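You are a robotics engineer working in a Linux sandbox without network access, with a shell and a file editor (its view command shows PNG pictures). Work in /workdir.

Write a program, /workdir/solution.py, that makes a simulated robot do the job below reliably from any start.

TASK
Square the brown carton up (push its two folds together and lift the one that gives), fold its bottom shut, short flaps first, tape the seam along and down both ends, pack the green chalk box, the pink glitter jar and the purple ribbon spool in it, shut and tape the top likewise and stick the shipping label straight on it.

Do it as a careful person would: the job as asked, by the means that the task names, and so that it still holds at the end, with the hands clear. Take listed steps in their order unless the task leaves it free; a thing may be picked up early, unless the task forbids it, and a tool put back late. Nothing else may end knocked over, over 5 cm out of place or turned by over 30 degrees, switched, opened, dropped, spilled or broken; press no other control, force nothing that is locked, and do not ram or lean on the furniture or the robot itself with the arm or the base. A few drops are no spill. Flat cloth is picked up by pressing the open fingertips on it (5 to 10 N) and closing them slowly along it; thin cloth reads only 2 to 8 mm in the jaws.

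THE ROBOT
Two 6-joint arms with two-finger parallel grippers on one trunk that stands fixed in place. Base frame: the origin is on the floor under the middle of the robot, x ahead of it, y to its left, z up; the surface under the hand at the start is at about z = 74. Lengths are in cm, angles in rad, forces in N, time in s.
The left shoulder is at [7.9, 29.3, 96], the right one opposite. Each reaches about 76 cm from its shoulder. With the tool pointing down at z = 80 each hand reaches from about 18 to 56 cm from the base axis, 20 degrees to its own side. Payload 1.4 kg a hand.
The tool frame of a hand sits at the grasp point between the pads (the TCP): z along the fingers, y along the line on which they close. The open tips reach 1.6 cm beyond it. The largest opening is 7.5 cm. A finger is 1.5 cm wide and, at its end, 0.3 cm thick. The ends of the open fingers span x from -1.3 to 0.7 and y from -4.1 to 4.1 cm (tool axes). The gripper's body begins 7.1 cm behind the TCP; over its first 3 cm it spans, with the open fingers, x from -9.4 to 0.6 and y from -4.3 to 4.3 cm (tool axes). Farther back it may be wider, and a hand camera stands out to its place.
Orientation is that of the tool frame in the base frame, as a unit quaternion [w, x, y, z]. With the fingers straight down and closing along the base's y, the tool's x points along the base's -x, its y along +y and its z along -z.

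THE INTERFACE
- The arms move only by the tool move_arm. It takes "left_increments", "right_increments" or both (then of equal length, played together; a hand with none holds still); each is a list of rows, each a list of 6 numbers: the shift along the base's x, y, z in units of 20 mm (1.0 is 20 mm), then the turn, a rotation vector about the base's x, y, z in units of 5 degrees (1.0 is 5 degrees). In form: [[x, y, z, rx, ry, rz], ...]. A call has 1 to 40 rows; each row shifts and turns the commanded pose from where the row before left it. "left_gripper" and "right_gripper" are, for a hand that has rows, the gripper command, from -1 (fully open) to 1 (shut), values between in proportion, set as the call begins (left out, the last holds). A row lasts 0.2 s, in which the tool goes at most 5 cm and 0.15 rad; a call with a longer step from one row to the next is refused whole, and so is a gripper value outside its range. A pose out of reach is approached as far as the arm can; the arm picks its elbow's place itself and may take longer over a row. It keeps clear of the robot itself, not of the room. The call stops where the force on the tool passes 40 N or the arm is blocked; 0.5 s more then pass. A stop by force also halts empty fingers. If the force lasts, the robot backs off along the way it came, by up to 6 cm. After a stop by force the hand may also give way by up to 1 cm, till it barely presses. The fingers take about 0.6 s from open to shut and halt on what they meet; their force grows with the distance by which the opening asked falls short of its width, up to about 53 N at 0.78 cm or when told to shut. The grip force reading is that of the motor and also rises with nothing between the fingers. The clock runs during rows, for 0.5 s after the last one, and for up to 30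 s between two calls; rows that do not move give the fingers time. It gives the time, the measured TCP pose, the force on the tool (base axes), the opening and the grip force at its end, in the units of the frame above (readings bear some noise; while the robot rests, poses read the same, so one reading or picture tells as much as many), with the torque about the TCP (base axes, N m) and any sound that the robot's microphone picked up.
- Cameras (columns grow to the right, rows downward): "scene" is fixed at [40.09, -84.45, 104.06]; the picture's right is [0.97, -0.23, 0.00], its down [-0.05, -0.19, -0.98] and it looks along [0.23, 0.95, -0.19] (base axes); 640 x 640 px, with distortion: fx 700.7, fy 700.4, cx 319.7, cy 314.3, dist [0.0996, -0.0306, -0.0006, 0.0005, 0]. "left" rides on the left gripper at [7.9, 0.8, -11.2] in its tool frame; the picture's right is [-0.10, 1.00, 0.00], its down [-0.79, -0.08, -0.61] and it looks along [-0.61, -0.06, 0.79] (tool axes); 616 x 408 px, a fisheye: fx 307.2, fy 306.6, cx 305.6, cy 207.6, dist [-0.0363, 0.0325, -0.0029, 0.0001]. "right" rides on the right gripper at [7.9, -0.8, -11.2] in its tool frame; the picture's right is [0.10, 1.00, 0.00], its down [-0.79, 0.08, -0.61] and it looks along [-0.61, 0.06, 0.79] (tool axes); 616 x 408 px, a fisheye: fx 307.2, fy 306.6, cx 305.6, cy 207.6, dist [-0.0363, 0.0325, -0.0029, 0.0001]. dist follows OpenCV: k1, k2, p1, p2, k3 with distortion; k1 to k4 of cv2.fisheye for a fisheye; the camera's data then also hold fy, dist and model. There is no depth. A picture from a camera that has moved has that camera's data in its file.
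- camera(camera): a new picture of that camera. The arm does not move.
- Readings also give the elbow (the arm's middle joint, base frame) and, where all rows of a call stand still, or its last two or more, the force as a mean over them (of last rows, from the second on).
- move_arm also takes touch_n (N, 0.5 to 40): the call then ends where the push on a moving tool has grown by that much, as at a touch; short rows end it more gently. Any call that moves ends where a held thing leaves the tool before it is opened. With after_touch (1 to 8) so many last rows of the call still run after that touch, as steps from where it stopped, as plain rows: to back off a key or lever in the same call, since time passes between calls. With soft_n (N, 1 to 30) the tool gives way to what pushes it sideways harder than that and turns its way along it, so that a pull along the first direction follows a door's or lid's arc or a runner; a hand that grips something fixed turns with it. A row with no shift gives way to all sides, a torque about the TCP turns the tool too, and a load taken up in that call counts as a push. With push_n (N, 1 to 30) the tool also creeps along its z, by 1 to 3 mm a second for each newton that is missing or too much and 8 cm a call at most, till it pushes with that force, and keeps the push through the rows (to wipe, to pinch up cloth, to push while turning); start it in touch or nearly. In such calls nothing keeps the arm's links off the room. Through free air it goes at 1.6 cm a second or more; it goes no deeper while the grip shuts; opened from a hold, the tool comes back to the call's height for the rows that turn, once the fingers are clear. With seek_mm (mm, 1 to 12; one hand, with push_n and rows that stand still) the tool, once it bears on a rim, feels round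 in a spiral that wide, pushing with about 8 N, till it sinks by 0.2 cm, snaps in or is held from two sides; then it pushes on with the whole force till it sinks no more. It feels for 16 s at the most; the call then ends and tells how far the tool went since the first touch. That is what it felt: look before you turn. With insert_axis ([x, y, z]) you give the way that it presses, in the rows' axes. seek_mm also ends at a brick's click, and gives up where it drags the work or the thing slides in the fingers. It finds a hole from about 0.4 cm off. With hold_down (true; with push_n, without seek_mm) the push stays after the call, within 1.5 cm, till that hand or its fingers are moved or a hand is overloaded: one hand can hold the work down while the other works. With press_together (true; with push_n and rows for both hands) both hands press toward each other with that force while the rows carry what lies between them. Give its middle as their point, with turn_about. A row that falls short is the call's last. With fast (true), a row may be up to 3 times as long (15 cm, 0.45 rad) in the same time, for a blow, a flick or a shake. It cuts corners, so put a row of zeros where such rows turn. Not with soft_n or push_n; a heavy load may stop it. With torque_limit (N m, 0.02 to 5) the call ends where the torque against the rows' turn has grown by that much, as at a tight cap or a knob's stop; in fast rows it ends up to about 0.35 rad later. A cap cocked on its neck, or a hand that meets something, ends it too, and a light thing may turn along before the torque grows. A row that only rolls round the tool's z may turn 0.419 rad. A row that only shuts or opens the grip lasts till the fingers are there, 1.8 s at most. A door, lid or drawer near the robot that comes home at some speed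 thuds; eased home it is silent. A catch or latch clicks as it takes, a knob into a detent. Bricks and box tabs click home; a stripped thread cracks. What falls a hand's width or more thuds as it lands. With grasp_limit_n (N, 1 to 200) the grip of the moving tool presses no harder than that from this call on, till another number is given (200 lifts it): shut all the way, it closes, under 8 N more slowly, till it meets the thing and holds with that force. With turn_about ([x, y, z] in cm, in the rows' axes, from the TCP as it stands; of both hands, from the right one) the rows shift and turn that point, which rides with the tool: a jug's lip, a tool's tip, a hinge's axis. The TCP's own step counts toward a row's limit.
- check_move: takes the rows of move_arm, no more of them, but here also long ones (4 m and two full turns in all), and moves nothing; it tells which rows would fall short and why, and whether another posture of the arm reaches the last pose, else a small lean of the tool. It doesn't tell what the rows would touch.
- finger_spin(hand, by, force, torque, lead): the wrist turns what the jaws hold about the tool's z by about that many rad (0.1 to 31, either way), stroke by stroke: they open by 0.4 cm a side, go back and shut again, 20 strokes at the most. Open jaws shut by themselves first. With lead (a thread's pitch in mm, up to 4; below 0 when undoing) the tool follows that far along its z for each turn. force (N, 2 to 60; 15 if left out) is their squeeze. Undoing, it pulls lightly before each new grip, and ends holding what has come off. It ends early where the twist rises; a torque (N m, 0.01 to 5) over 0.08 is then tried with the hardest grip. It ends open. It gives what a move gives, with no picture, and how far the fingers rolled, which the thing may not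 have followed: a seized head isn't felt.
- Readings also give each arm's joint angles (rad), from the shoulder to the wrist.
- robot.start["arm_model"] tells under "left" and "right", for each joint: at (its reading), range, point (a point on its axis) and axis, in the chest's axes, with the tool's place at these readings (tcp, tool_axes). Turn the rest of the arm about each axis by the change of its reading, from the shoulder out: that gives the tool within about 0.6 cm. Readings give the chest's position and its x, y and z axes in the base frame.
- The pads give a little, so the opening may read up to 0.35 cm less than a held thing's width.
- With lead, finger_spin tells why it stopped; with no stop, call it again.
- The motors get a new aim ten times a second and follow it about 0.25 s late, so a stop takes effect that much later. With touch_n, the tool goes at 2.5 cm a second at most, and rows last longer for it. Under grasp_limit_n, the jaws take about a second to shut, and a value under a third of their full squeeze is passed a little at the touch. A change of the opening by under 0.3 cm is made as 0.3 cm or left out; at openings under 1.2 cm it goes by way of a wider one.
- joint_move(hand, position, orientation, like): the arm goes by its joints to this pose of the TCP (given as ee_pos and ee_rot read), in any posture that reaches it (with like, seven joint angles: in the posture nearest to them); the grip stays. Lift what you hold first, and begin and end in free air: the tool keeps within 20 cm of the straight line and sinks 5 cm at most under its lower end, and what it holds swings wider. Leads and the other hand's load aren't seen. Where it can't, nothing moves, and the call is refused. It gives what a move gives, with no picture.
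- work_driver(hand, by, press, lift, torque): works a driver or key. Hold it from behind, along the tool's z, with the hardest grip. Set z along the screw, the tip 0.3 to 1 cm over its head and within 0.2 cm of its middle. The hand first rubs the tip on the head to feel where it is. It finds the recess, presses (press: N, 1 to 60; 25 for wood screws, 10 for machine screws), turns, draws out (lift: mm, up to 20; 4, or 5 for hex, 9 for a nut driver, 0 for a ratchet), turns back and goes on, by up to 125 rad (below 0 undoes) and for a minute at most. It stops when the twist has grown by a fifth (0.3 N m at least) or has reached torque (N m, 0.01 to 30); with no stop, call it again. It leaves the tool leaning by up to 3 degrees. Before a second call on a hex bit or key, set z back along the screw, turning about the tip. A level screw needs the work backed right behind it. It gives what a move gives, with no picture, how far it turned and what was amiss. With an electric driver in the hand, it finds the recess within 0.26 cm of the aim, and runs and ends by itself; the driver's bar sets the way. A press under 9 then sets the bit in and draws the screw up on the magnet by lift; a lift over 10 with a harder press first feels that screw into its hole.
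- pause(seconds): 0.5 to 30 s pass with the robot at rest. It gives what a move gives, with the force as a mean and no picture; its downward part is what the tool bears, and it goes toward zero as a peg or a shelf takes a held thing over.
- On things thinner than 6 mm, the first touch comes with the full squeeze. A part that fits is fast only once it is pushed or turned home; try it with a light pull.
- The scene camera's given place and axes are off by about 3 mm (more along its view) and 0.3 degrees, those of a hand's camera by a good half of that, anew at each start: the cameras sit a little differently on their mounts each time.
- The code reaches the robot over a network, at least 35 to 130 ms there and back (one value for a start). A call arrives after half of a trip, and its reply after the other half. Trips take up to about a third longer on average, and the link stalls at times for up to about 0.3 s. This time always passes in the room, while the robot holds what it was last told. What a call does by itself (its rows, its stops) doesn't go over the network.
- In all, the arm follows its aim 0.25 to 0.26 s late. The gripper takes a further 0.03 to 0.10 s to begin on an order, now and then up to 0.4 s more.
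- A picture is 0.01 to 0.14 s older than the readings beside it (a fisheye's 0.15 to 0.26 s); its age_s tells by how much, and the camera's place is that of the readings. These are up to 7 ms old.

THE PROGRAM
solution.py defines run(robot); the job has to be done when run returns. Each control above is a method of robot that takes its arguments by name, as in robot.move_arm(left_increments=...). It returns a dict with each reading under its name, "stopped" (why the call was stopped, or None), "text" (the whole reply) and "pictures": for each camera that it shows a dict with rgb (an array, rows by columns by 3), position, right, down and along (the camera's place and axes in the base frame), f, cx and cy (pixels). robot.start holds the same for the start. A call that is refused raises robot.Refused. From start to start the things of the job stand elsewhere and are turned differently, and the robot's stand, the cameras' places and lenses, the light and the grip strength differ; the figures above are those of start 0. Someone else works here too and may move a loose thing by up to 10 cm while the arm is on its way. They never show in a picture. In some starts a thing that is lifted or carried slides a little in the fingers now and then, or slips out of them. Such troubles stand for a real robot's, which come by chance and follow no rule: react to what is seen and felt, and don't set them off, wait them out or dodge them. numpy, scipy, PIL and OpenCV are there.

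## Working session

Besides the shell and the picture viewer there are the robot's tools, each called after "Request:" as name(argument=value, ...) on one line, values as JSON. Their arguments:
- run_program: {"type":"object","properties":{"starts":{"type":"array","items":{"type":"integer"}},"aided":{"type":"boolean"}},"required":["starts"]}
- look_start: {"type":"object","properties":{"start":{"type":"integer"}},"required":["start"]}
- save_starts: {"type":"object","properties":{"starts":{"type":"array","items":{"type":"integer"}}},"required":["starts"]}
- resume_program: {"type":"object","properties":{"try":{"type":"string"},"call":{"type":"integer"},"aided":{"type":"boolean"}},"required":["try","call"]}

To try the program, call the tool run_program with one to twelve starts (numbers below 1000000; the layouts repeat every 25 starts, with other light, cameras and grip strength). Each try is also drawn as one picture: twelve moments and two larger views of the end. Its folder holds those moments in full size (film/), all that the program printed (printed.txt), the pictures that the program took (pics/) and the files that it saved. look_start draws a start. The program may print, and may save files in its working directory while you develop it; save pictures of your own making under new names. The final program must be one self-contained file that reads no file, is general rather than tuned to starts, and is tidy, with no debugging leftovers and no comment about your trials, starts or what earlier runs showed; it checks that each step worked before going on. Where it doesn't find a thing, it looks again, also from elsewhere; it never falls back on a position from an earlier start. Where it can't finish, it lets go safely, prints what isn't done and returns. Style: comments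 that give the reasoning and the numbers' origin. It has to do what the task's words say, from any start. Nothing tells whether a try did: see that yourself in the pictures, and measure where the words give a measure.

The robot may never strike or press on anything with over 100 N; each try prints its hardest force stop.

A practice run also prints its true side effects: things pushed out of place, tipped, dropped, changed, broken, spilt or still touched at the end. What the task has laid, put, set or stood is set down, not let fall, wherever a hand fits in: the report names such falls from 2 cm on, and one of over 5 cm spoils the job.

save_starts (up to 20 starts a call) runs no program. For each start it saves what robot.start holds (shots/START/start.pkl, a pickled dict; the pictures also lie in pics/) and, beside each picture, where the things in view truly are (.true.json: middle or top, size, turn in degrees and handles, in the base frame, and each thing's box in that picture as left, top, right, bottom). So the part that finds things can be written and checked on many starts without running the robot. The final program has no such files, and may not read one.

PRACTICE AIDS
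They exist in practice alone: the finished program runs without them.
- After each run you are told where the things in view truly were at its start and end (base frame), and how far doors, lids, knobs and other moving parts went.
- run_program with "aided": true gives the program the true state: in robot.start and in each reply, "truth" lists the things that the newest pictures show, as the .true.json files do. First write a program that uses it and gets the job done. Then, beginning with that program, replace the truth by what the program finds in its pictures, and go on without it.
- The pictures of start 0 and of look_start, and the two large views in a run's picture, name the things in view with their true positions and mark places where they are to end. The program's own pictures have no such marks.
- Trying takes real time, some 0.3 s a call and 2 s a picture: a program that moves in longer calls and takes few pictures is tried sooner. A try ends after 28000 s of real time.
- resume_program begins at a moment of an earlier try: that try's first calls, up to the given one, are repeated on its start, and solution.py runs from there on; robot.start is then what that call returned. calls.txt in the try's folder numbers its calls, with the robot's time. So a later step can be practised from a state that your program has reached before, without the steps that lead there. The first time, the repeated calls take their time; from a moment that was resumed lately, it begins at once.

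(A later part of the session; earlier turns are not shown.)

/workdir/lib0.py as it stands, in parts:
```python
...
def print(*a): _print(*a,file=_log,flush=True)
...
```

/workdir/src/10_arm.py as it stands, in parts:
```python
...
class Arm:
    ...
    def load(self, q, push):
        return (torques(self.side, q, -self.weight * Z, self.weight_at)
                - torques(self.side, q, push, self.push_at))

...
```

```bash
cd /workdir; for d in runs/104* runs/109* runs/110*; do grep -E '^#[0-9]+ (11\.5|14\.5) -' $d/log.txt | grep -E ' (55|27|18|10)\.0 ' | sed -E 's/^#[0-9]+ //; s/ B .*//' | awk -v n=$(basename $d) '{ if ($2=="-1.5") {printf "\n%s:", n; x0=$11; y0=$12}; printf " [%s/%s z%s %s", $3+0,$4+0,$9, ($13==""?"":$13); d=sqrt(($11-x0)^2+($12-y0)^2); if (d>0.4) printf " D%.1f", d; printf "]" }'; done | sed 's/55\///g' | cut -c1-200
```

```text
104_start106: [-3 z-1.6 ] [-5 z-1.4 rip D0.4] [-5 z-3.5 rip D0.4] [27/-3.5 z-3.5 snap D0.9] [27/0 z-3.6  D0.9] [27/0 z-3.8  D0.9]
104_start106: [-3 z-2.0 ] [-5 z-2.0 rip] [-5 z-3.8 rip] [27/-3.5 z-3.9 snap D0.8] [27/0 z-3.9  D0.8] [27/0 z-4.3  D0.8]
104_start108: [-3 z-1.8 ] [-5 z-1.7 rip] [-5 z-3.7 rip] [27/-3.5 z-3.8 snap] [27/0 z-3.8 ] [27/0 z-4.1 ]
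104_start108: [-3 z-1.9 ] [-5 z-1.8 rip] [-5 z-3.8 rip] [27/-3.5 z-3.8 snap] [27/0 z-3.9 ] [27/0 z-3.7 ]
104_start109: [-3 z-2.2 ] [-5 z-2.2 rip] [-5 z-4.1 ] [-6 z-4.3 rip D0.7] [27/-3.5 z-4.3 snap D0.6] [27/0 z-4.3  D0.6] [27/0 z-4.5  D0.6]
104_start109: [-3 z-2.3 ] [-5 z-2.2 rip] [-5 z-4.1 ] [-6 z-4.1 ] [-7 z-3.9  D1.0] [27/-3.5 z-4.3 rip, D1.0] [27/0 z-4.3  D1.0] [27/0 z-4.3  D1.0]
104_start113: [-3 z-1.5 ] [-5 z-1.5 rip] [-5 z-3.5 rip] [27/-3.5 z-3.7 snap D0.5] [27/0 z-3.8  D0.5] [27/0 z-4.0  D0.5]
104_start113: [-3 z-1.7 ] [-5 z-1.7 rip] [-5 z-3.8 rip] [27/-3.5 z-4.0 snap D0.6] [27/0 z-4.2  D0.6] [27/0 z-4.2  D0.6]
104_start113: [-3 z-1.8 ] [-5 z-1.5 rip] [-5 z-3.6 rip] [27/-3.5 z-3.9 snap] [27/0 z-3.9 ] [27/0 z-4.3 ]
104_start113: [-3 z-2.0 ] [-5 z-1.6 rip] [-5 z-3.9 rip] [27/-3.5 z-4.0 rip,] [27/0 z-4.3 ] [27/0 z-4.6 ]
104_start129: [-3 z-1.7 ] [-5 z-1.6 rip] [-5 z-3.7 rip] [27/-3.5 z-3.6 snap D0.5] [27/0 z-3.7  D0.5] [27/0 z-4.1  D0.5]
104_start131: [-3 z-1.4 ] [-5 z-1.4 rip] [-5 z-3.2 rip] [27/-3.5 z-3.2 snap D0.8] [27/0 z-3.2  D0.8] [27/0 z-4.0  D0.8]
104_start131: [-3 z-1.8 ] [-5 z-1.8 rip] [-5 z-3.5 rip] [27/-3.5 z-3.7 snap] [27/0 z-3.6 ] [27/0 z-3.7 ]
104_start132: [-3 z-2.3 ] [-5 z-1.9 rip D0.8] [-5 z-3.7  D0.8] [-6 z-3.9  D1.2] [-7 z-3.5  D2.6] [27/-3.5 z-4.1 rip, D2.6] [27/0 z-4.1  D2.6] [27/0 z-4.5  D2.6]
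104_start132: [-3 z-2.1 ] [-5 z-2.0 rip] [-5 z-4.0 rip] [27/-3.5 z-3.7 snap D0.4] [27/0 z-3.5  D0.4] [27/0 z-3.5  D0.4]
104_start136: [-3 z-2.1 ] [-5 z-1.8 rip D0.7] [-5 z-4.1 rip D0.7] [27/-3.5 z-4.1 rip, D0.7] [27/0 z-4.1  D0.7] [27/0 z-4.6  D0.7]
104_start136: [-3 z-1.7 ] [-5 z-1.3 rip D0.6] [-5 z-3.2 rip D0.7] [27/-3.5 z-4.0 snap D0.7] [27/0 z-4.0  D0.7] [27/0 z-3.9  D0.7]
104_start149: [-3 z-2.0 ] [-5 z-1.7 rip D0.5] [-5 z-3.8 rip D0.5] [27/-3.5 z-3.7 snap D0.6] [27/0 z-3.8  D0.6] [27/0 z-4.2  D0.6]
109_start150: [-3 z-1.5 ] [-5 z-1.3 rip] [-5 z-3.6 rip] [27/-3.5 z-3.6 snap D0.6] [27/0 z-3.8  D0.6] [27/0 z-3.8  D0.6]
109_start150: [-3 z-1.8 ] [-5 z-1.5 rip D0.5] [-5 z-3.4 rip D0.5] [27/-3.5 z-3.4 snap D0.5] [27/0 z-3.7  D0.5] [27/0 z-3.8  D0.5]
109_start151: [-3 z-1.8 ] [-5 z-1.6 rip] [-5 z-3.5 rip] [27/-3.5 z-3.7 rip,] [27/0 z-3.7 ] [27/0 z-4.2 ]
109_start151: [-3 z-2.1 ] [-5 z-2.1 rip] [-5 z-4.0 rip] [27/-3.5 z-4.4 snap] [27/0 z-4.2 ] [27/0 z-4.4 ]
109_start156: [-3 z-1.6 ] [-5 z-1.4 rip] [-5 z-3.5 rip] [27/-3.5 z-3.3 snap D0.7] [27/0 z-3.4  D0.7] [27/0 z-3.8  D0.7]
109_start156: [-3 z-2.2 ] [-5 z-1.8 rip D0.4] [-5 z-3.6 rip D0.4] [27/-3.5 z-3.9 snap D0.5] [27/0 z-4.1  D0.5] [27/0 z-4.0  D0.5]
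109_start160: [-3 z-1.6 ] [-5 z-1.4 rip D0.4] [-5 z-3.7 rip D0.4] [27/-3.5 z-3.6 snap D0.6] [27/0 z-3.7  D0.6] [27/0 z-4.1  D0.6]
109_start160: [-3 z-1.9 ] [-5 z-1.9 rip] [-5 z-3.9 rip] [27/-3.5 z-4.0 snap] [27/0 z-4.0 ] [27/0 z-4.5 ]
109_start161: [-3 z-1.7 ] [-5 z-1.3 rip D0.5] [-5 z-3.6 rip D0.5] [27/-3.5 z-3.6 snap D0.9] [27/0 z-3.7  D0.9] [27/0 z-4.0  D0.9]
109_start161: [-3 z-1.9 ] [-5 z-1.8 rip] [-5 z-3.6 ] [-6 z-3.6 rip] [27/-3.5 z-3.5 snap] [27/0 z-3.5 ] [27/0 z-3.7 ]
109_start165: [-3 z-1.5 ] [-5 z-1.5 rip] [-5 z-3.4 rip] [27/-3.5 z-3.5 snap D0.8] [27/0 z-3.7  D0.8] [27/0 z-4.1  D0.8]
109_start165: [-3 z-1.7 ] [-5 z-1.5 rip D0.4] [-5 z-3.7 rip D0.4] [27/-3.5 z-3.9 snap D0.4] [27/0 z-4.0  D0.4] [27/0 z-4.3  D0.4]
109_start166: [-3 z-1.4 ] [-5 z-1.4 rip] [-5 z-3.6 rip] [27/-3.5 z-3.3 snap] [27/0 z-3.3 ] [27/0 z-3.9 ]
109_start166: [-3 z-1.7 ] [-5 z-1.6 rip] [-5 z-3.6 rip] [27/-3.5 z-3.7 snap] [27/0 z-3.8 ] [27/0 z-3.7 ]
109_start167: [-3 z-1.9 ] [-5 z-1.7 rip D0.6] [-5 z-3.7 rip D0.6] [27/-3.5 z-3.7 snap D0.6] [27/0 z-3.9  D0.6] [27/0 z-4.2  D0.6]
109_start167: [-3 z-1.8 ] [-5 z-1.5 rip D0.5] [-5 z-3.5 rip D0.5] [27/-3.5 z-3.4 snap D0.8] [27/0 z-3.3  D0.8] [27/0 z-3.6  D0.8]
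109_start168: [-3 z-1.9 ] [-5 z-1.7 rip D0.4] [-5 z-3.8 rip D0.4] [27/-3.5 z-4.2 snap D1.0] [27/0 z-4.0  D1.0] [27/0 z-4.5  D1.0]
109_start168: [-3 z3.3 ] [-5 z4.8 ] [-5 z5.1 ] [-6 z5.2 ] [-7 z5.6 ] [27/-3.5 z0.4 snap] [27/0 z0.6 rip] [27/0 z-4.6 snap]
109_start168: [-3 z4.2 ] [-5 z5.4 ] [-5 z5.5 ] [-6 z5.7 ] [-7 z6.1 ] [27/-3.5 z0.4 snap] [27/0 z0.6 rip] [27/0 z-4.7 ]
109_start168: [-3 z3.7 ] [-5 z5.3 ] [-5 z5.0 ] [-6 z5.0 ] [-7 z5.3 ] [27/-3.5 z0.4 snap] [27/0 z0.7 rip] [27/0 z-4.8 ]
109_start168: [-3 z4.3 ] [-5 z5.6 ] [-5 z5.6 ] [-6 z5.5 ] [-7 z5.8 ] [27/-3.5 z0.5 snap] [27/0 z0.6 rip] [27/0 z-5.3 snap]
109_start170: [-3 z-1.5 ] [-5 z-1.5 rip] [-5 z-3.5 rip] [27/-3.5 z-3.6 snap D0.7] [27/0 z-3.6  D0.7] [27/0 z-4.0  D0.7]
109_start170: [-3 z-2.1 ] [-5 z-2.1 rip] [-5 z-3.8 rip] [27/-3.5 z-3.8 snap] [27/0 z-3.7 ] [27/0 z-4.4 ]
109_start171: [-3 z-2.1 ] [-5 z-1.7 rip D0.7] [-5 z-4.0 rip D0.7] [27/-3.5 z-4.2 rip, D0.9] [27/0 z-3.9  D0.9] [27/0 z-4.4  D0.9]
109_start171: [-3 z-2.2 ] [-5 z-2.3 rip] [-5 z-4.2 rip] [27/-3.5 z-4.4 rip, D0.5] [27/0 z-4.4  D0.5] [27/0 z-4.3  D0.5]
109_start174: [-3 z-1.6 ] [-5 z-1.2 rip D0.7] [-5 z-3.4 rip D0.7] [27/-3.5 z-3.6 snap D0.7] [27/0 z-3.7  D0.7] [27/0 z-4.2  D0.7]
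109_start174: [-3 z-1.7 rip] [-5 z-1.4  D0.5] [-5 z-3.5 rip D0.5] [27/-3.5 z-3.8 snap D0.5] [27/0 z-3.9  D0.5] [27/0 z-4.4  D0.5]
110_start153: [-3 z-1.9 ] [-5 z-1.8 rip] [-5 z-3.8 ] [-6 z-3.8  D1.1] [-7 z-3.6  D3.1] [27/-3.5 z-4.1 snap D4.1] [27/0 z-4.0  D4.1] [27/0 z-4.2  D4.1]
110_start154: [-3 z-1.7 ] [-5 z-1.4 rip D0.8] [-5 z-3.7 rip D0.8] [27/-3.5 z-4.0 snap D0.8] [27/0 z-4.0  D0.8] [27/0 z-4.1  D0.8]
110_start154: [-3 z-1.8 ] [-5 z-1.8 rip] [-5 z-3.5 rip] [27/-3.5 z-3.8 snap] [27/0 z-3.6 ] [27/0 z-4.0 ]
110_start158: [-3 z-1.9 ] [-5 z-1.9 rip] [-5 z-3.9 rip] [27/-3.5 z-3.9 snap] [27/0 z-3.9 ] [27/0 z-4.1 ]
110_start158: [-3 z-2.8 ] [-5 z-2.7 rip] [-5 z-4.3 ] [-6 z-4.3 rip] [27/-3.5 z-4.2 rip, D0.4] [27/0 z-4.2  D0.4] [27/0 z-4.3  D0.4]
110_start162: [-3 z-1.9 ] [-5 z-1.8 rip] [-5 z-3.8 rip] [27/-3.5 z-3.7 snap] [27/0 z-3.8 ] [27/0 z-4.0 ]
110_start162: [-3 z-1.9 ] [-5 z-1.8 rip] [-5 z-3.7 rip] [27/-3.5 z-3.8 snap] [27/0 z-3.9 ] [27/0 z-4.2 ]
110_start163: [-3 z-2.0 ] [-5 z-2.0 rip] [-5 z-4.1 ] [-6 z-4.2 ] [-7 z-4.2 ] [27/-3.5 z-4.1 rip,] [27/0 z-4.2 ] [27/0 z-4.3 ]
110_start163: [-3 z-1.9 ] [-5 z-1.9 rip] [-5 z-3.8 rip] [27/-3.5 z-4.0 snap] [27/0 z-4.1 ] [27/0 z-3.9 ]
110_start164: [-3 z-1.8 ] [-5 z-1.7 rip] [-5 z-3.8 rip] [27/-3.5 z-3.7 snap] [27/0 z-3.7 ] [27/0 z-4.1 ]
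110_start164: [-3 z-1.9 ] [-5 z-1.9 rip] [-5 z-3.8 rip] [27/-3.5 z-3.8 snap] [27/0 z-3.9 ] [27/0 z-4.3 ]
110_start169: [-3 z-1.9 ] [-5 z-1.5 rip D0.6] [-5 z-3.8 rip D0.6] [27/-3.5 z-3.7 snap D0.6] [27/0 z-3.8  D0.6] [27/0 z-4.2  D0.6]
110_start169: [-3 z-1.8 ] [-5 z-1.7 rip] [-5 z-3.5 rip] [27/-3.5 z-3.6 snap] [27/0 z-3.6 ] [27/0 z-3.4 ]
110_start172: [-3 z-1.9 ] [-5 z-1.6  D0.7] [-5 z-3.7  D0.8] [-6 z-3.8 rip D0.8] [27/-3.5 z-4.1 rip, D0.8] [27/0 z-4.0  D0.8] [27/0 z-4.4  D0.8]
110_start172: [-3 z-2.2 ] [-5 z-2.1 rip] [-5 z-4.0 ] [-6 z-4.1 ] [-7 z-4.1 ] [27/-3.5 z-4.1 rip,] [27/0 z-4.0 ] [27/0 z-4.6 ]
```

```bash
cd /workdir; cut -c1-200 runs/109_start161/log.txt | sed -n '/===== 5/,/===== 7/p' | tail -42;  cut -c1-200 runs/110_start158/log.txt | sed -n '/===== 8/,$p' | grep -vE 'behind|astride|err -?[0-9.]+ -?[0-9.]+ yaw'
```

```text
#318 -11.5 0.4 -10.0 2.8 0.0 at -9.9 0.2 0.8 box -0.0 0.1  B 90,90,90,90 
#319 -11.1 0.8 -10.0 2.8 0.0 at -8.0 0.4 1.2 box -0.0 0.1  B 90,90,90,90 
#320 -7.6 1.2 -10.0 0.3 5.5 at -7.0 0.3 1.1 box -0.0 0.1 rip B 90,90,90,90 
#321 -4.0 1.2 -10.0 0.3 5.5 at -4.2 0.2 1.2 box -0.0 0.1 rip B 90,90,90,90 
#327 2.0 1.2 20.0 0.3 5.5 at 2.2 0.3 1.2 box -0.0 0.1 rip, rip, rip, rip B 90,90,90,90 
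#328 8.5 1.2 55.0 0.3 5.5 at 8.6 0.0 1.0 box -0.0 0.1 rip, rip, rip, rip B 90,90,90,90 
#329 9.2 1.2 55.0 0.3 4.5 at 9.2 -0.0 1.0 box -0.0 0.1  B 90,90,90,90 
#330 9.7 1.2 55.0 0.3 4.5 at 9.8 -0.1 1.0 box -0.0 0.1  B 90,90,90,90 
#331 10.2 1.2 55.0 0.3 4.5 at 11.6 0.0 -0.9 box -0.0 0.1  B 90,90,90,90 
#332 11.5 -1.5 55.0 -3.0 0.5 at 11.4 0.2 -1.7 box -0.0 0.1  B 90,90,90,90 
#333 11.5 -1.6 55.0 -5.0 0.0 at 10.9 0.3 -1.3 box -0.5 -0.0 rip B 90,90,90,90 
#334 11.5 -4.1 55.0 -5.0 0.0 at 10.9 0.3 -3.6 box -0.5 -0.0 rip B 90,90,90,90 
#335 11.5 -4.1 27.0 -3.5 0.0 at 11.4 -0.2 -3.6 box -0.8 -0.2 snap B 90,90,90,90 
#336 11.5 -4.1 27.0 0.0 0.0 at 11.9 -0.3 -3.7 box -0.8 -0.2  B 90,90,90,90 
#337 14.5 -4.1 27.0 0.0 0.0 at 14.8 -0.2 -4.0 box -0.8 -0.2  B 90,90,90,90 
    gun centre off -0.4 -0.1 0.8 yaw 23.0 tilt 2
      err 0.4 -0.7 yaw -1.0
      err 0.4 -0.7 yaw -1.0
  #354 SEE 46.5 -17.2 135.0 S sh -2 (90 90 90 90) q 0.94 | err -0.0 -0.1 0.0 1 wall 89.6 B 90,90,90,90 T 0,-,1,1
  tape 1.0
  tape None
  tape None
CKPT 6 354 706.0
===== 6 turn it over
  confirm [ 0.3 -0.2  0.7] 0.94 0.93
  #358 z 85.6 box 0.1 -4.6 0.5 yaw 0 tilt -180 l in box 11.2 -8.4 2.8 lag 0.1 -0.1 -0.2 r in box -10.3 -4.7 0.8 lag -0.1 0.0 -0.3
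  #359 z 85.6 box 0.2 -4.6 0.6 yaw 0 tilt -180 l in box 11.3 -8.2 2.9 lag 0.1 -0.3 -0.3 r in box -10.2 -4.8 0.9 lag -0.0 0.1 -0.2
  #360 z 91.8 box -0.6 -1.3 -6.0 yaw -1 tilt 95 l in box 11.4 -5.0 4.5 lag 0.3 -0.5 -1.2 r in box -10.2 -4.5 0.7 lag 0.1 -0.1 0.0
  STOP 361 stopped in row 12 (left hand): the arm was blocked (hand on something outside); the commanded pose is now the measured one
TROUBLE stopped in row 12 (left hand): the arm was blocked (hand on something outside); the commanded pose is now the measured one ['quarter_turn:carry(over, 0.8)', 'carry:rig.play({side: [rig.aim(sid
  catch up 368 left False [ 0.3 -0.4  0.7] [ 0.9 -1.5  0.3]
  #375 SEE 51.4 -14.6 134.2 L sh -2 (0 0 5 0) q 0.96 | err 0.1 -0.1 0.0 1 wall 89.6 B 90,90,90,90 T 0,0,1,1
  confirm [ 0.2 -0.   0.3] 0.97 0.95
  #379 z 81.3 box 0.2 -3.6 0.0 yaw 1 tilt 90 l in box 10.2 0.2 3.5 lag 0.3 0.1 -0.2 r in box -10.2 0.5 4.0 lag -0.0 0.3 -0.4
  #380 z 81.3 box 0.2 -3.6 0.1 yaw 1 tilt 90 l in box 10.3 0.4 3.4 lag 0.4 -0.1 -0.3 r in box -10.2 0.5 4.0 lag -0.0 0.3 -0.4
  #381 z 86.6 box 0.0 0.8 -4.2 yaw 1 tilt -10 l in box 10.3 -0.2 3.8 lag 0.4 -0.0 -1.0 r in box -10.2 0.1 3.7 lag 0.1 0.1 -0.2
  #382 z 86.6 box 0.1 0.8 -4.3 yaw 1 tilt -10 l in box 10.2 -0.3 3.9 lag 0.5 -0.0 -1.0 r in box -10.2 0.1 3.8 lag 0.1 0.1 -0.1
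  #383 z 82.4 box -0.0 0.1 -3.2 yaw 2 tilt 0 l in box 10.2 -0.3 3.3 lag 0.1 0.1 0.1 r in box -10.2 0.2 3.7 lag -0.2 -0.1 0.5
  #384 z 82.4 box 0.1 0.1 -3.1 yaw 2 tilt -0 l in box 10.2 0.0 3.0 lag 0.2 0.4 -0.1 r in box -10.2 0.2 3.5 lag -0.1 -0.1 0.4
  #390 SEE 46.4 -16.0 140.0 S sh -0 (0 0 0 5) q 0.94 | err -0.0 0.0 -0.1 -1 wall 89.6 B 90,90,-,90 T 0,0,1,1
CKPT 7 390 785.2
===== 7 pack it
===== 8 fold its top
  confirm [-0.1  0.1 -0.3] 0.96 0.95
  #440 SEE 45.1 -9.4 102.1 S sh -3 (0 0 0 0) q 0.94 | err 0.1 0.2 -0.1 0 wall 89.1 B 90,90,90,- T 0,0,1,1
  confirm [-0.   0.2  0. ] 0.97 0.96
  #453 SEE 49.8 -15.1 136.5 S sh -2 (0 0 0 0) q 0.93 | err 0.2 0.1 -0.1 1 wall 89.1 B 90,90,90,- T 0,0,1,-1
  confirm [-0.1  0.2  0.1] 0.98 0.97
  ERR 471 left [-0.001, 0.064, 0.046, 0.16] fold_short
  ERR 472 left [0.003, 0.063, 0.056, 0.161] fold_short
  #480 SEE 49.7 -15.4 138.3 S sh -2 (90 90 0 0) q 0.94 | err 0.0 0.1 -0.1 1 wall 89.1 B -,90,90,- T 78,82,1,-1
  confirm [ 0.  -0.1  0.6] 0.97 0.97
#485 shut l tip 48.7 -4.9 89.1 lag 0.1 0.0 -0.3 (0 0 0) F (-3 2 1) g 0.26
  ERR 487 left [-0.029, 0.09, 0.037, 0.229] crease_long
  #488  box 50.7 -14.3 79.2 yaw 151 z (0 0 10) wall 90.6 B -,90,90,- T 88,89,73,-1
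  #496 SEE 50.5 -13.7 148.8 S sh -1 (90 90 0 40) q 0.95 | err 0.1 0.2 -0.1 1 wall 90.6 B -,-,-,90 T 84,86,38,-1
  confirm [0.1 0.1 1.7] 0.97 0.96
#501 shut l tip 40.4 -16.1 89.2 lag -0.1 -0.0 -0.2 (0 0 0) F (-2 2 1) g 0.26
  #504  box 50.3 -13.7 79.2 yaw 149 z (0 0 10) wall 90.5 B -,-,-,90 T 89,88,38,75
  #512 SEE 50.5 -13.4 148.8 S sh -0 (90 90 40 40) q 0.95 | err 0.1 0.3 -0.1 1 wall 90.5 B -,-,-,90 T 86,86,38,41
CKPT 9 512 1032.3
===== 9 tape its top
  sees gun [ 54.3 -72.1  13.8] 0.75 2
  hover 519 gun [ 0.1 -0.1  0.2] 0.7
  hover 525 gun [-0.1 -0.1 -0.4] 0.67
#526 gun r tip 35.5 -73.7 75.3 lag 0.2 -0.2 0.4 (0 -1 0) F (-2 3 1) g 2.18
    gun centre off -0.3 -0.3 -0.3 yaw 15.0 tilt 1
  grip [0.6 0.1 1.2 2.8] 94 0.47
  confirm [-0.   0.   0.8] 0.98 0.97
#535 down 28 l tip 45.9 -10.7 85.8 lag 0.5 -0.4 0.9 (-1 -1 0) F (0 0 17) g 3.96
  #535  box 50.3 -13.6 79.2 yaw 149 z (0 0 10) wall 90.5 B -,-,-,90 T 90,90,90,90
#536 -12.4 -4.1 -10.0 0.0 0.0 at -11.9 0.0 -5.3 box 0.1 0.3  B -,-,-,90 T 9
    gun centre off -0.8 -0.1 0.4 yaw 129.0 tilt 93
#540 -11.5 -4.1 -10.0 0.0 0.0 at -11.5 0.3 -4.5 box 0.1 0.3  B -,-,-,90 T 9
#541 -11.5 -4.1 -10.0 5.0 0.0 at -11.4 0.3 -4.5 box 0.1 0.3 rip B -,-,-,90 T 9
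#542 -11.5 -1.4 -10.0 5.0 0.0 at -11.4 0.2 -1.5 box 0.1 0.3 rip B -,-,-,90 T 9
#543 -11.5 -0.8 -10.0 2.8 0.0 at -11.2 0.2 -1.1 box 0.1 0.3  B -,-,-,90 T 9
#544 -11.5 -0.4 -10.0 2.8 0.0 at -10.8 0.0 -0.3 box 0.1 0.3  B -,-,-,90 T 9
#545 -11.5 0.0 -10.0 2.8 0.0 at -10.2 0.2 0.2 box 0.1 0.3  B -,-,-,90 T 9
#546 -11.5 0.4 -10.0 2.8 0.0 at -8.8 0.5 0.6 box 0.1 0.3  B -,-,-,90 T 9
#547 -8.4 1.2 -10.0 0.3 5.5 at -8.0 0.4 0.8 box 0.1 0.3 rip B -,-,-,90 T 9
#548 -4.0 1.2 -10.0 0.3 5.5 at -4.3 0.3 0.9 box 0.1 0.3 rip B -,-,-,90 T 9
#554 2.0 1.2 20.0 0.3 5.5 at 2.3 0.4 1.0 box 0.1 0.3 rip, rip, rip, rip B -,-,-,90 T 9
#555 8.5 1.2 55.0 0.3 5.5 at 8.3 0.4 1.1 box 0.1 0.3 rip, rip, rip, rip B -,-,-,90 T 9
#556 9.2 1.2 55.0 0.3 4.5 at 9.0 0.6 0.9 box 0.1 0.3  B -,-,-,90 T 9
#557 9.7 1.2 55.0 0.3 4.5 at 9.7 0.6 1.0 box 0.1 0.3  B -,-,-,90 T 9
#558 10.2 1.2 55.0 0.3 4.5 at 11.3 0.5 -0.2 box 0.1 0.3  B -,-,-,90 T 9
  ERR 559 left [0.006, 0.08, 0.052, 0.148] roll
#559 11.5 -1.5 55.0 -3.0 0.5 at 11.6 1.4 -2.8 box 0.1 0.3  B -,-,-,90 T 9
  ERR 560 left [0.01, 0.08, 0.061, 0.156] roll
#560 11.5 -1.6 55.0 -5.0 0.0 at 11.6 1.1 -2.7 box 0.1 0.3 rip B -,-,-,90 T 9
  ERR 561 left [0.01, 0.08, 0.061, 0.156] roll
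#561 11.5 -4.1 55.0 -5.0 0.0 at 11.6 0.4 -4.3 box 0.1 0.3  B -,-,-,90 T 9
  ERR 562 left [0.012, 0.082, 0.062, 0.167] roll
#562 11.5 -4.1 55.0 -6.0 0.0 at 11.7 0.3 -4.3 box 0.1 0.3 rip B -,-,-,90 T 9
  ERR 563 left [-0.0, 0.073, 0.052, 0.148] roll
#563 11.5 -4.1 27.0 -3.5 0.0 at 12.1 0.3 -4.2 box -0.2 -0.0 rip, snap, rip, snap B -,-,-,90 T 9
#564 11.5 -4.1 27.0 0.0 0.0 at 12.2 0.4 -4.2 box -0.2 -0.0  B -,-,-,90 T 9
#565 14.5 -4.1 27.0 0.0 0.0 at 14.7 0.5 -4.3 box -0.2 -0.0  B -,-,-,90 T 9
    gun centre off 0.2 -0.2 0.2 yaw 13.0 tilt 7
  #582 SEE 51.1 -13.5 149.5 S sh -0 (90 90 90 90) q 0.95 | err 0.3 0.2 -0.1 2 wall 90.5 B -,-,-,90 T 90,90,90,90
  tape 1.0
  tape 1.0
  tape None
CKPT 10 582 1175.1
===== 10 stick the label on
  sees feeder [60.  11.6 -0.6] 0.73 2
#593 label 0 l tip 56.9 11.6 81.7 lag 0.1 -0.0 0.2 (0 -1 0) F (-3 1 2) g 0.02
  #593 label -0.7 0.4 7.9 yaw 0.56 0 [81.5, 82.4]
  confirm [-0.2  0.1  1.4] 0.93 0.91
  label seen -0.27 -0.14 -0.32 0.95
  #601 label 0.3 3.1 5.2 yaw 0.51 25 [87.9, 91.8]
  confirm [-0.2 -0.   1.8] 0.95 0.94
  #603 label 0.2 3.0 0.9 yaw 0.51 12 [84.5, 86.5]
  !! margin 603 right -0.31 [ 0.2  1.2  0.3  1.8  1.  -2.1]
  STOP 604 row 7 (row 7: joint 4 at its end (1 is at the shoulder); short by 0.9 cm and 0.035 rad)
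TROUBLE row 7 (row 7: joint 4 at its end (1 is at the shoulder); short by 0.9 cm and 0.035 rad) ['lay_label:dab(rig, top, -3.5)', 'dab:travel(rig, "right", eased(rig, "right",', 'travel:rig.play({side
  !! margin 604 right 0.01 [ 0.2  1.2  0.4  1.5  1.1 -2. ]
  #616 SEE 51.0 -13.5 148.9 S sh -2 (90 90 90 90) q 0.85 | err 0.2 0.1 -0.1 3 wall 90.5 B -,-,-,90 T 90,90,90,90
  !! margin 616 right -0.01 [ 0.2  0.9  0.9  1.5  1.  -2. ]
  catch up 617 right False [0.8 0.1 0.4] [ 1.  -2.9  0.2]
  !! margin 617 right -0.01 [ 0.2  0.9  0.9  1.5  1.  -2. ]
  !! margin 621 right -0.01 [ 0.2  0.9  0.9  1.5  1.  -2. ]
  catch up 623 right False [-0.5  0.2 -0.4] [-0.3  1.7 -0.2]
  #628 label 0.5 2.9 -0.1 yaw 1.12 0 [84.5, 84.5]
  #633 SEE 51.0 -13.5 149.6 S sh -1 (90 90 90 90) q 0.86 | err 0.2 0.2 -0.1 2 wall 90.5 B -,-,-,90 T 90,90,90,90
  label seen -0.36 0.33 -0.25 0.93
CKPT 11 633 1274.5
===== 11 put the gun back
  sees gun [ 54.1 -73.2  12.1] 0.74 2
  hover 640 gun [-0.   0.7  1.9] 0.79
  hover 646 gun [ 0.7  0.  -0.1] 0.78
#647 gun r tip 32.4 -74.6 75.3 lag -0.2 -0.2 0.4 (0 0 0) F (-3 7 1) g 2.18
    gun centre off 0.1 -0.3 -0.3 yaw 15.0 tilt 1
    gun centre off 0.1 -0.3 -0.2 yaw 11.0 tilt 0
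  sees gun [ 67.3 -58.3   9.5] 0.71 2
CKPT 12 661 1320.1
===== 12 END
```

```bash
cd /workdir; cut -c1-230 runs/110_start158/log.txt | sed -n '/===== 7/,/===== 9/p' | grep -E 'behind|in box' | tail -14; echo; for d in runs/109* runs/110*; do echo -n "$(basename $d): "; grep -E 'SEE.*\(90 90 0 0\)|SEE.*\(90 90 -?[015]+ -?[015]+\)' $d/log.txt | head -2 | sed -E 's/.* B ([^ ]+) T ([^ ]+)/\1 \2/' | tr '\n' '|'; echo; done; grep -n "def aslant" -A6 src/00_head.py; grep -n "def tip_at" -A6 src/00_head.py; grep -n "def heading" -A4 src/00_head.py
python3 - <<'EOF'
import pickle,numpy as np
D=pickle.load(open('/tmp/rimset0.pkl','rb'))+pickle.load(open('/tmp/rimset1.pkl','rb'))
print(len(D), len({d[0] for d in D}))
for name in ('glitter jar','ribbon spool'):
    T=np.array([d[3:8]+(d[9],) for d in D if d[1]==name and d[10]<2.8]); print(name,len(T))
    for k,n in enumerate(('share','n','purple','col','light','dist')): print('  ',n,np.round(np.percentile(T[:,k],[0,3,10,50,90,97,100]),3))
print('false jar candidates passing colour:')
for d in sorted(D,key=lambda d:-d[3]):
    if d[1]=='glitter jar' and d[10]>=2.8 and d[5]<0.05 and d[6]<0.12 and d[9]>0 and d[3]>0.27: print('  ',d[0],np.round(d[2],1),np.round(d[3:8],3),d[8],round(d[9],1),round(d[10],1))
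print('false spool candidates passing colour:')
for d in sorted(D,key=lambda d:-d[3]):
    if d[1]=='ribbon spool' and d[10]>=2.8 and d[5]>0.06 and d[9]>0 and d[3]>0.25: print('  ',d[0],np.round(d[2],1),np.round(d[3:8],3),d[8],round(d[9],1),round(d[10],1))
EOF
```

```text
    ribbon spool in box 23.9 23.1 1.3 tilt 0 in hand -0.5 -1.7 1.0
    ribbon spool in box 7.3 1.8 6.2 tilt 4 in hand -0.2 -1.2 1.1
    ribbon spool in box 7.0 3.9 3.3 tilt 90 in hand -2.1 -4.8 17.9
  #462 9 behind ['0.1 -0.1', '-0.2 -0.1'] X ['0.0 -0.1', '0.0 -0.1']  l(8 r5.3 y0.1) r(8 r5.6 y0.4) box 49.5 -15.0 79.2 yaw 137 z (0 0 10) wall 89.1 B 90,90,90,- T 9,8,1,-1
  #463 17 behind ['0.2 -0.0', '-0.2 0.1'] X ['0.0 -0.1', '0.0 -0.0']  l(15 r5.2 y0.1) r(14 r5.6 y0.4) box 49.5 -15.0 79.2 yaw 137 z (0 0 10) wall 89.1 B 90,90,90,- T 16,15,1,-1
  #464 26 behind ['0.7 0.0', '-0.3 0.1'] X ['0.3 -0.1', '0.0 0.1']  l(23 r4.7 y0.1) r(23 r5.7 y0.4) box 49.5 -15.0 79.2 yaw 137 z (0 0 10) wall 89.1 B 90,90,90,- T 24,24,1,-1
  #465 35 behind ['0.7 0.0', '-0.3 -0.0'] X ['0.6 -0.0', '0.0 0.0']  l(32 r4.7 y0.1) r(33 r5.7 y0.4) box 49.5 -15.0 79.2 yaw 137 z (0 0 10) wall 89.1 B 90,90,90,- T 34,34,1,-1
  #466 45 behind ['0.7 0.0', '-0.3 0.1'] X ['0.7 -0.0', '0.0 0.2']  l(42 r4.8 y0.1) r(42 r5.7 y0.4) box 49.5 -15.0 79.2 yaw 137 z (0 0 10) wall 89.1 B 90,90,90,- T 45,44,1,-1
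  #467 58 behind ['0.5 0.0', '-0.3 0.0'] X ['0.8 0.0', '0.0 0.2']  l(55 r4.9 y0.1) r(56 r5.7 y0.4) box 49.6 -15.1 79.2 yaw 137 z (0 0 10) wall 89.1 B 90,90,90,- T 60,58,1,-1
  #468 75 behind ['-0.1 0.6', '0.2 0.2'] X ['0.1 0.7', '0.0 0.4']  l(67 r5.6 y0.3) r(71 r5.2 y0.4) box 49.9 -15.7 79.2 yaw 139 z (0 0 10) wall 89.1 B 90,90,90,- T 71,75,1,-1
  #469 105 behind ['0.0 -0.6', '0.3 0.1'] X ['0.0 0.1', '0.0 0.5']  l(109 r5.4 y-0.1) r(101 r5.1 y0.6) box 49.9 -15.7 79.2 yaw 139 z (0 0 10) wall 89.1 B 90,90,90,- T 129,102,1,-2
  #470 138 behind ['0.4 2.1', '0.4 -0.1'] X ['0.0 2.1', '0.0 0.4']  l(113 r5.6 y-0.2) r(136 r4.9 y0.4) box 49.9 -15.7 79.2 yaw 139 z (0 0 10) wall 89.1 B 90,90,90,- T 130,136,1,-2
  #471 138 behind ['0.5 2.1', '0.4 -0.1'] X ['0.0 4.0', '0.0 0.3']  l(113 r5.5 y-0.2) r(137 r4.9 y0.4) box 49.9 -15.7 79.2 yaw 139 z (0 0 10) wall 89.1 B 90,90,90,- T 130,136,1,-2
  #472 138 behind ['0.4 2.1', '0.5 -0.1'] X ['0.0 4.0', '0.0 0.2']  l(113 r5.5 y-0.4) r(137 r4.9 y0.5) box 49.9 -15.7 79.2 yaw 139 z (0 0 10) wall 89.1 B 90,90,90,- T 130,136,1,-2

109_start150: 88,83,-1,-4 0,0,1,-|-,90,90,90 88,83,0,-2|
109_start151: 88,87,-2,-2 0,0,1,0|-,-,-,90 88,87,1,-1|
109_start156: 88,86,-2,-2 0,-,1,1|-,90,90,- 88,86,0,-2|
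109_start160: 90,90,90,90 88,87,0,-2|
109_start161: 85,86,-2,-5 0,-,1,1|-,90,90,90 78,87,1,-1|
109_start165: -,90,90,90 88,86,0,-1|
109_start166: 88,88,-1,-4 0,0,1,0|88,88,0,-4 0,-,1,1|
109_start167: 88,83,-2,-5 0,0,1,0|-,-,-,90 88,84,0,-2|
109_start168: 89,87,-1,-8 0,0,0,1|-,90,90,- 88,87,0,-2|
109_start170: 92,93,-1,-5 0,0,1,0|-,-,-,90 88,86,0,-2|
109_start171: 93,92,-1,0 0,-,1,0|88,88,1,0 0,-,1,0|
109_start174: 89,90,-2,-4 0,-,1,0|-,90,90,90 88,86,0,-2|
110_start152: 
110_start153: 88,86,-2,-4 0,-,1,0|-,-,-,90 87,86,0,-2|
110_start154: 84,91,0,-2 0,0,1,-|-,-,90,90 89,84,1,0|
110_start155: 
110_start157: 
110_start158: 88,84,-2,-6 0,0,1,0|-,90,90,- 78,82,1,-1|
110_start159: 
110_start162: 93,94,-2,0 0,-,1,1|-,-,-,90 86,82,1,-1|
110_start163: 87,82,-2,-3 0,-,1,1|-,90,90,90 87,80,2,-2|
110_start164: 88,84,-2,-4 0,-,1,1|-,90,90,90 89,87,1,-2|
110_start169: 92,93,-2,-5 0,-,1,1|-,90,90,90 87,87,1,-2|
110_start172: 90,92,-2,-8 0,0,1,-|88,90,1,-8 0,-,1,1|
118:def aslant(bearing, lean):
119-    """Tool axes with the fingers down and the camera's side toward bearing; the hand leans that
120-    way by lean degrees."""
121-    out = rot(Z, bearing) @ X
122-    return axes(-out * sind(lean) - Z * cosd(lean), x=out)
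123-
124-
113:def tip_at(point, R, tip=TIP):
114-    """The tool pose that has its fingertips (or another point of it) at point."""
115-    return Pose(point - R @ tip, R)
116-
117-
118-def aslant(bearing, lean):
119-    """Tool axes with the fingers down and the camera's side toward bearing; the hand leans that
67:def heading(v):
68-    return np.degrees(np.arctan2(v[1], v[0]))
69-
70-
71-def wrap(degrees, period=360.0):
1262 79
glitter jar 79
   share [0.351 0.386 0.468 0.548 0.658 0.689 0.709]
   n [ 4.   4.   6.8 10.  13.  14.  15. ]
   purple [-0.031 -0.026 -0.022 -0.004  0.013  0.018  0.029]
   col [0.018 0.021 0.027 0.041 0.056 0.059 0.063]
   light [0.634 0.667 0.749 0.821 0.947 0.978 1.211]
   dist [ 3.433  4.614  4.902  6.023  9.584 18.7   19.342]
ribbon spool 79
   share [0.548 0.574 0.621 0.728 0.79  0.801 0.813]
   n [ 3.  5.  6.  9. 13. 14. 16.]
   purple [0.095 0.1   0.111 0.14  0.227 0.275 0.319]
   col [0.088 0.092 0.096 0.121 0.183 0.214 0.23 ]
   light [1.13  1.139 1.175 1.228 1.312 1.356 1.357]
   dist [ 2.77   3.73   4.058  6.592 10.764 15.406 17.721]
false jar candidates passing colour:
   095_start124 [ 65.2 -37.4] [ 0.483 16.    -0.042  0.056  1.248] leaflet 0.6 23.9
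   109_start151 [ 78.1 -29. ] [ 0.469 17.    -0.046  0.078  1.288] leaflet 0.9 47.4
   104_start149 [ 65.4 -37.3] [ 0.469 13.    -0.045  0.059  1.227] leaflet 0.8 23.9
   109_start174 [ 65.2 -37.5] [ 0.461 12.    -0.041  0.058  1.246] leaflet 0.9 24.0
   104_start110 [ 61.6 -27.5] [ 0.458 18.    -0.047  0.062  1.262] flat carton 3.2 47.8
   088_start110 [ 61.6 -27.5] [ 0.458 18.    -0.048  0.062  1.265] flat carton 3.2 47.8
   088_start104 [ 70.8 -25.1] [ 0.448 12.    -0.043  0.085  1.266] leaflet 0.8 63.3
   098_start103 [ 74.3 -27.4] [ 0.448 12.    -0.05   0.082  1.271] leaflet 1.2 40.8
   098_start104 [ 70.7 -25.1] [ 0.446 12.    -0.044  0.082  1.263] leaflet 0.8 63.2
   110_start162 [ 76.3 -28.3] [ 0.445 18.    -0.048  0.08   1.25 ] leaflet 0.7 43.1
   109_start160 [ 61.9 -27.5] [ 0.44  19.    -0.045  0.082  1.309] leaflet 0.7 48.0
   098_start105 [ 80.7 -41.3] [ 0.435 13.    -0.046  0.09   1.281] leaflet 1.4 56.6
   110_start158 [ 76.  -32.7] [ 0.435 13.    -0.045  0.068  1.332] leaflet 0.6 62.4
   095_start105 [ 80.8 -41.3] [ 0.435 13.    -0.047  0.094  1.284] leaflet 0.7 56.7
   110_start155 [ 81.  -40.6] [ 0.435 12.    -0.052  0.078  1.249] leaflet 0.6 56.1
   109_start165 [ 72.1 -23.8] [ 0.431 13.    -0.047  0.068  1.262] leaflet 0.8 51.5
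   095_start101 [ 77.9 -30.2] [ 0.431 17.    -0.052  0.084  1.32 ] leaflet 0.6 48.1
   104_start108 [ 76.2 -32.6] [ 0.427 13.    -0.047  0.091  1.326] leaflet 0.6 62.5
   098_start101 [ 77.9 -30.2] [ 0.427 17.    -0.052  0.085  1.325] leaflet 0.5 48.1
   110_start164 [ 66.7 -28.5] [ 0.427 10.    -0.041  0.071  1.268] leaflet 0.8 44.3
   088_start105 [ 80.7 -41.2] [ 0.427 13.    -0.045  0.078  1.269] leaflet 1.2 56.5
   095_start115 [ 72.3 -23.8] [ 0.426 13.    -0.042  0.088  1.276] leaflet 0.9 51.6
   098_start108 [ 76.1 -32.6] [ 0.425 13.    -0.046  0.078  1.324] leaflet 0.8 62.4
   093_start112 [ 76.2 -28.5] [ 0.425 14.    -0.047  0.08   1.262] leaflet 0.7 43.2
   088_start101 [ 78.  -30.3] [ 0.424 17.    -0.052  0.086  1.325] leaflet 0.4 48.3
   093_start122 [ 68.8 -42.4] [ 0.422 17.    -0.041  0.089  1.257] leaflet 1.3 53.5
   110_start157 [ 78.  -17.3] [ 0.419 11.    -0.044  0.07   1.275] leaflet 0.8 41.0
   093_start115 [ 72.3 -23.7] [ 0.418 13.    -0.042  0.088  1.278] leaflet 0.9 51.5
   104_start132 [ 77.7 -17.6] [ 0.414 11.    -0.049  0.075  1.293] leaflet 1.4 40.9
   110_start154 [ 70.8 -26.3] [ 0.413 13.    -0.041  0.103  1.251] leaflet 0.6 64.2
   088_start107 [ 78.3 -17.5] [ 0.413 12.    -0.054  0.072  1.297] leaflet 1.0 41.3
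   104_start106 [ 71.2 -22.4] [ 0.412 15.    -0.049  0.068  1.305] leaflet 0.9 36.3
   098_start106 [ 71.1 -22.4] [ 0.41  15.    -0.046  0.063  1.306] leaflet 1.0 36.2
   104_start116 [ 75.4 -32. ] [ 0.409 17.    -0.044  0.079  1.276] leaflet 0.7 61.1
   096_start106 [ 71.1 -22.4] [ 0.408 15.    -0.048  0.065  1.307] leaflet 1.0 36.2
   088_start106 [ 71.1 -22.4] [ 0.407 15.    -0.047  0.064  1.307] leaflet 1.0 36.2
   093_start123 [ 74.1 -29.8] [ 0.407 15.    -0.046  0.102  1.228] leaflet 1.1 53.2
   110_start159 [ 77.5 -31.6] [ 0.406 18.    -0.048  0.095  1.23 ] leaflet 1.1 57.6
   098_start107 [ 78.3 -17.5] [ 0.403 12.    -0.054  0.076  1.297] leaflet 1.1 41.3
   110_start153 [ 74.4 -27.9] [ 0.403 14.    -0.052  0.1    1.288] leaflet 0.9 41.2
   095_start123 [ 74.1 -29.8] [ 0.401 15.    -0.046  0.113  1.222] leaflet 1.1 53.2
   088_start102 [ 86.5 -32.9] [ 0.4   16.    -0.053  0.09   1.259] leaflet 1.0 56.5
   109_start156 [ 70.8 -22.5] [ 0.4   16.    -0.043  0.069  1.268] leaflet 0.8 36.2
   093_start120 [ 76.6 -24.9] [ 0.399 15.    -0.049  0.092  1.194] leaflet 2.2 60.5
   109_start161 [ 80.7 -46. ] [ 0.399 15.    -0.05   0.094  1.213] leaflet 1.2 58.6
   109_start166 [ 75.5 -32.6] [ 0.397 17.    -0.047  0.096  1.286] leaflet 0.7 61.7
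   095_start120 [ 76.6 -24.9] [ 0.397 15.    -0.05   0.099  1.187] leaflet 2.0 60.5
   104_start109 [ 77.7 -31.1] [ 0.397 18.    -0.045  0.089  1.27 ] leaflet 1.3 57.3
   093_start121 [ 76. -38.] [ 0.396 14.    -0.049  0.103  1.286] leaflet 0.8 53.8
   098_start111 [ 80.7 -46.6] [ 0.395 14.    -0.05   0.117  1.24 ] leaflet 0.4 59.1
   098_start102 [ 86.5 -32.9] [ 0.394 16.    -0.052  0.092  1.266] leaflet 1.0 56.5
   088_start111 [ 80.5 -46.5] [ 0.393 14.    -0.049  0.103  1.242] leaflet 0.5 58.9
   093_start117 [ 75.1 -25.7] [ 0.392 14.    -0.051  0.098  1.22 ] leaflet 1.0 54.8
   109_start167 [ 75.1 -25. ] [ 0.391 14.    -0.048  0.096  1.229] leaflet 1.2 54.1
   088_start109 [ 77.8 -31. ] [ 0.391 18.    -0.045  0.095  1.268] leaflet 1.1 57.2
   098_start121 [ 76.2 -38. ] [ 0.391 14.    -0.049  0.116  1.293] leaflet 1.0 54.0
   093_start114 [ 67.  -28.4] [ 0.39  11.    -0.047  0.113  1.275] leaflet 0.7 44.4
   095_start121 [ 76.2 -38.1] [ 0.39  14.    -0.049  0.118  1.293] leaflet 0.9 54.1
   104_start131 [ 70.6 -22. ] [ 0.387 18.    -0.049  0.084  1.301] leaflet 1.5 35.6
   093_start118 [ 76.1 -32.2] [ 0.383 18.    -0.051  0.092  1.233] leaflet 0.7 50.5
   104_start129 [ 70.5 -25.4] [ 0.383 15.    -0.046  0.094  1.23 ] leaflet 0.7 63.2
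   095_start118 [ 76.  -32.1] [ 0.378 18.    -0.051  0.105  1.236] leaflet 0.9 50.4
   110_start152 [ 86.7 -33.2] [ 0.378 13.    -0.048  0.1    1.244] leaflet 0.8 56.8
   109_start174 [54.1 18.5] [0.368 4.    0.039 0.04  0.885] feeder 1.8 34.9
   095_start100 [ 76.  -25.5] [ 0.364 15.    -0.046  0.087  1.246] leaflet 0.9 60.9
   088_start100 [ 76.  -25.4] [ 0.355 14.    -0.048  0.112  1.248] leaflet 0.9 60.8
   109_start174 [50.4 18.2] [0.329 2.    0.019 0.019 1.299] feeder 0.9 34.7
   093_start112 [69.3 23.6] [0.303 4.    0.016 0.023 1.475] feeder 0.0 17.7
   110_start155 [58.7  8.7] [0.299 6.    0.033 0.067 0.728] feeder 7.6 3.4
   104_start149 [54.5 17.2] [ 0.299  2.    -0.004  0.017  1.427] feeder 0.1 33.6
   110_start152 [49.6 15.1] [2.93e-01 1.10e+01 6.00e-03 7.00e-03 7.77e-01] ribbon spool 4.4 5.1
   110_start159 [48.  16.3] [0.292 6.    0.035 0.058 0.768] ribbon spool 2.3 4.8
   104_start109 [48.6 15.5] [0.29  7.    0.033 0.086 0.665] ribbon spool 1.3 4.9
   104_start109 [46.1 43.4] [ 0.287  1.    -0.098  0.11   0.624] ribbon spool 29.1 24.2
   088_start109 [48.6 15.7] [0.286 6.    0.04  0.109 0.665] ribbon spool 1.3 4.8
   093_start112 [71.9 24.8] [0.284 5.    0.005 0.026 1.565] feeder 0.7 20.4
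   098_start103 [66.5 29.7] [0.282 3.    0.02  0.013 1.407] feeder 4.2 27.2
   098_start103 [60.1 27.1] [0.28  3.    0.014 0.013 1.265] feeder 2.7 21.9
   095_start118 [45.7 19.6] [0.278 4.    0.004 0.074 0.493] chalk box 0.2 25.2
   088_start109 [45.7 43.5] [ 0.276  1.    -0.097  0.112  0.623] ribbon spool 29.1 24.4
   109_start170 [48.9 25.3] [ 0.27  11.     0.043  0.11   0.605] chalk box 1.6 4.1
false spool candidates passing colour:
   098_start107 [52.  30.3] [0.384 7.    0.641 0.509 0.411] feeder 7.6 5.6
   098_start111 [52.9 11.2] [0.377 6.    0.674 0.623 0.302] chalk box 5.5 5.8
   088_start111 [52.9 11.2] [0.377 6.    0.671 0.622 0.326] chalk box 5.4 5.8
   104_start113 [36.9 24.8] [ 0.376 11.     0.693  0.639  0.263] chalk box 3.1 5.4
   088_start107 [52.  30.1] [0.376 7.    0.66  0.557 0.362] feeder 7.5 5.8
   109_start174 [35.9 12.2] [0.326 3.    0.56  0.489 0.433] chalk box 6.8 4.6
   104_start132 [51.  30.2] [0.323 6.    0.652 0.502 0.48 ] feeder 7.9 6.2
   110_start169 [30. 28.] [ 0.32  10.     0.656  0.513  0.491] chalk box 13.8 4.7
   104_start149 [34.8 11.2] [0.308 5.    0.618 0.485 0.369] chalk box 5.3 5.6
   104_start136 [52.2 12.2] [0.307 6.    0.664 0.562 0.414] chalk box 5.8 5.5
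   109_start161 [52.3 12.7] [0.294 6.    0.637 0.543 0.404] chalk box 6.0 5.1
   110_start152 [50.2 17.8] [ 0.284 11.     0.519  0.339  0.462] label 10.7 5.5
   096_start119 [30.5 27.3] [ 0.274 12.     0.653  0.531  0.562] chalk box 13.4 5.2
   098_start119 [30.4 27.3] [ 0.262 12.     0.653  0.527  0.577] chalk box 13.4 5.2
   098_start102 [49.3 17.8] [0.257 9.    0.512 0.298 0.796] label 11.3 5.9
   088_start102 [49.5 17.7] [0.254 9.    0.458 0.292 0.789] label 11.2 6.0
```

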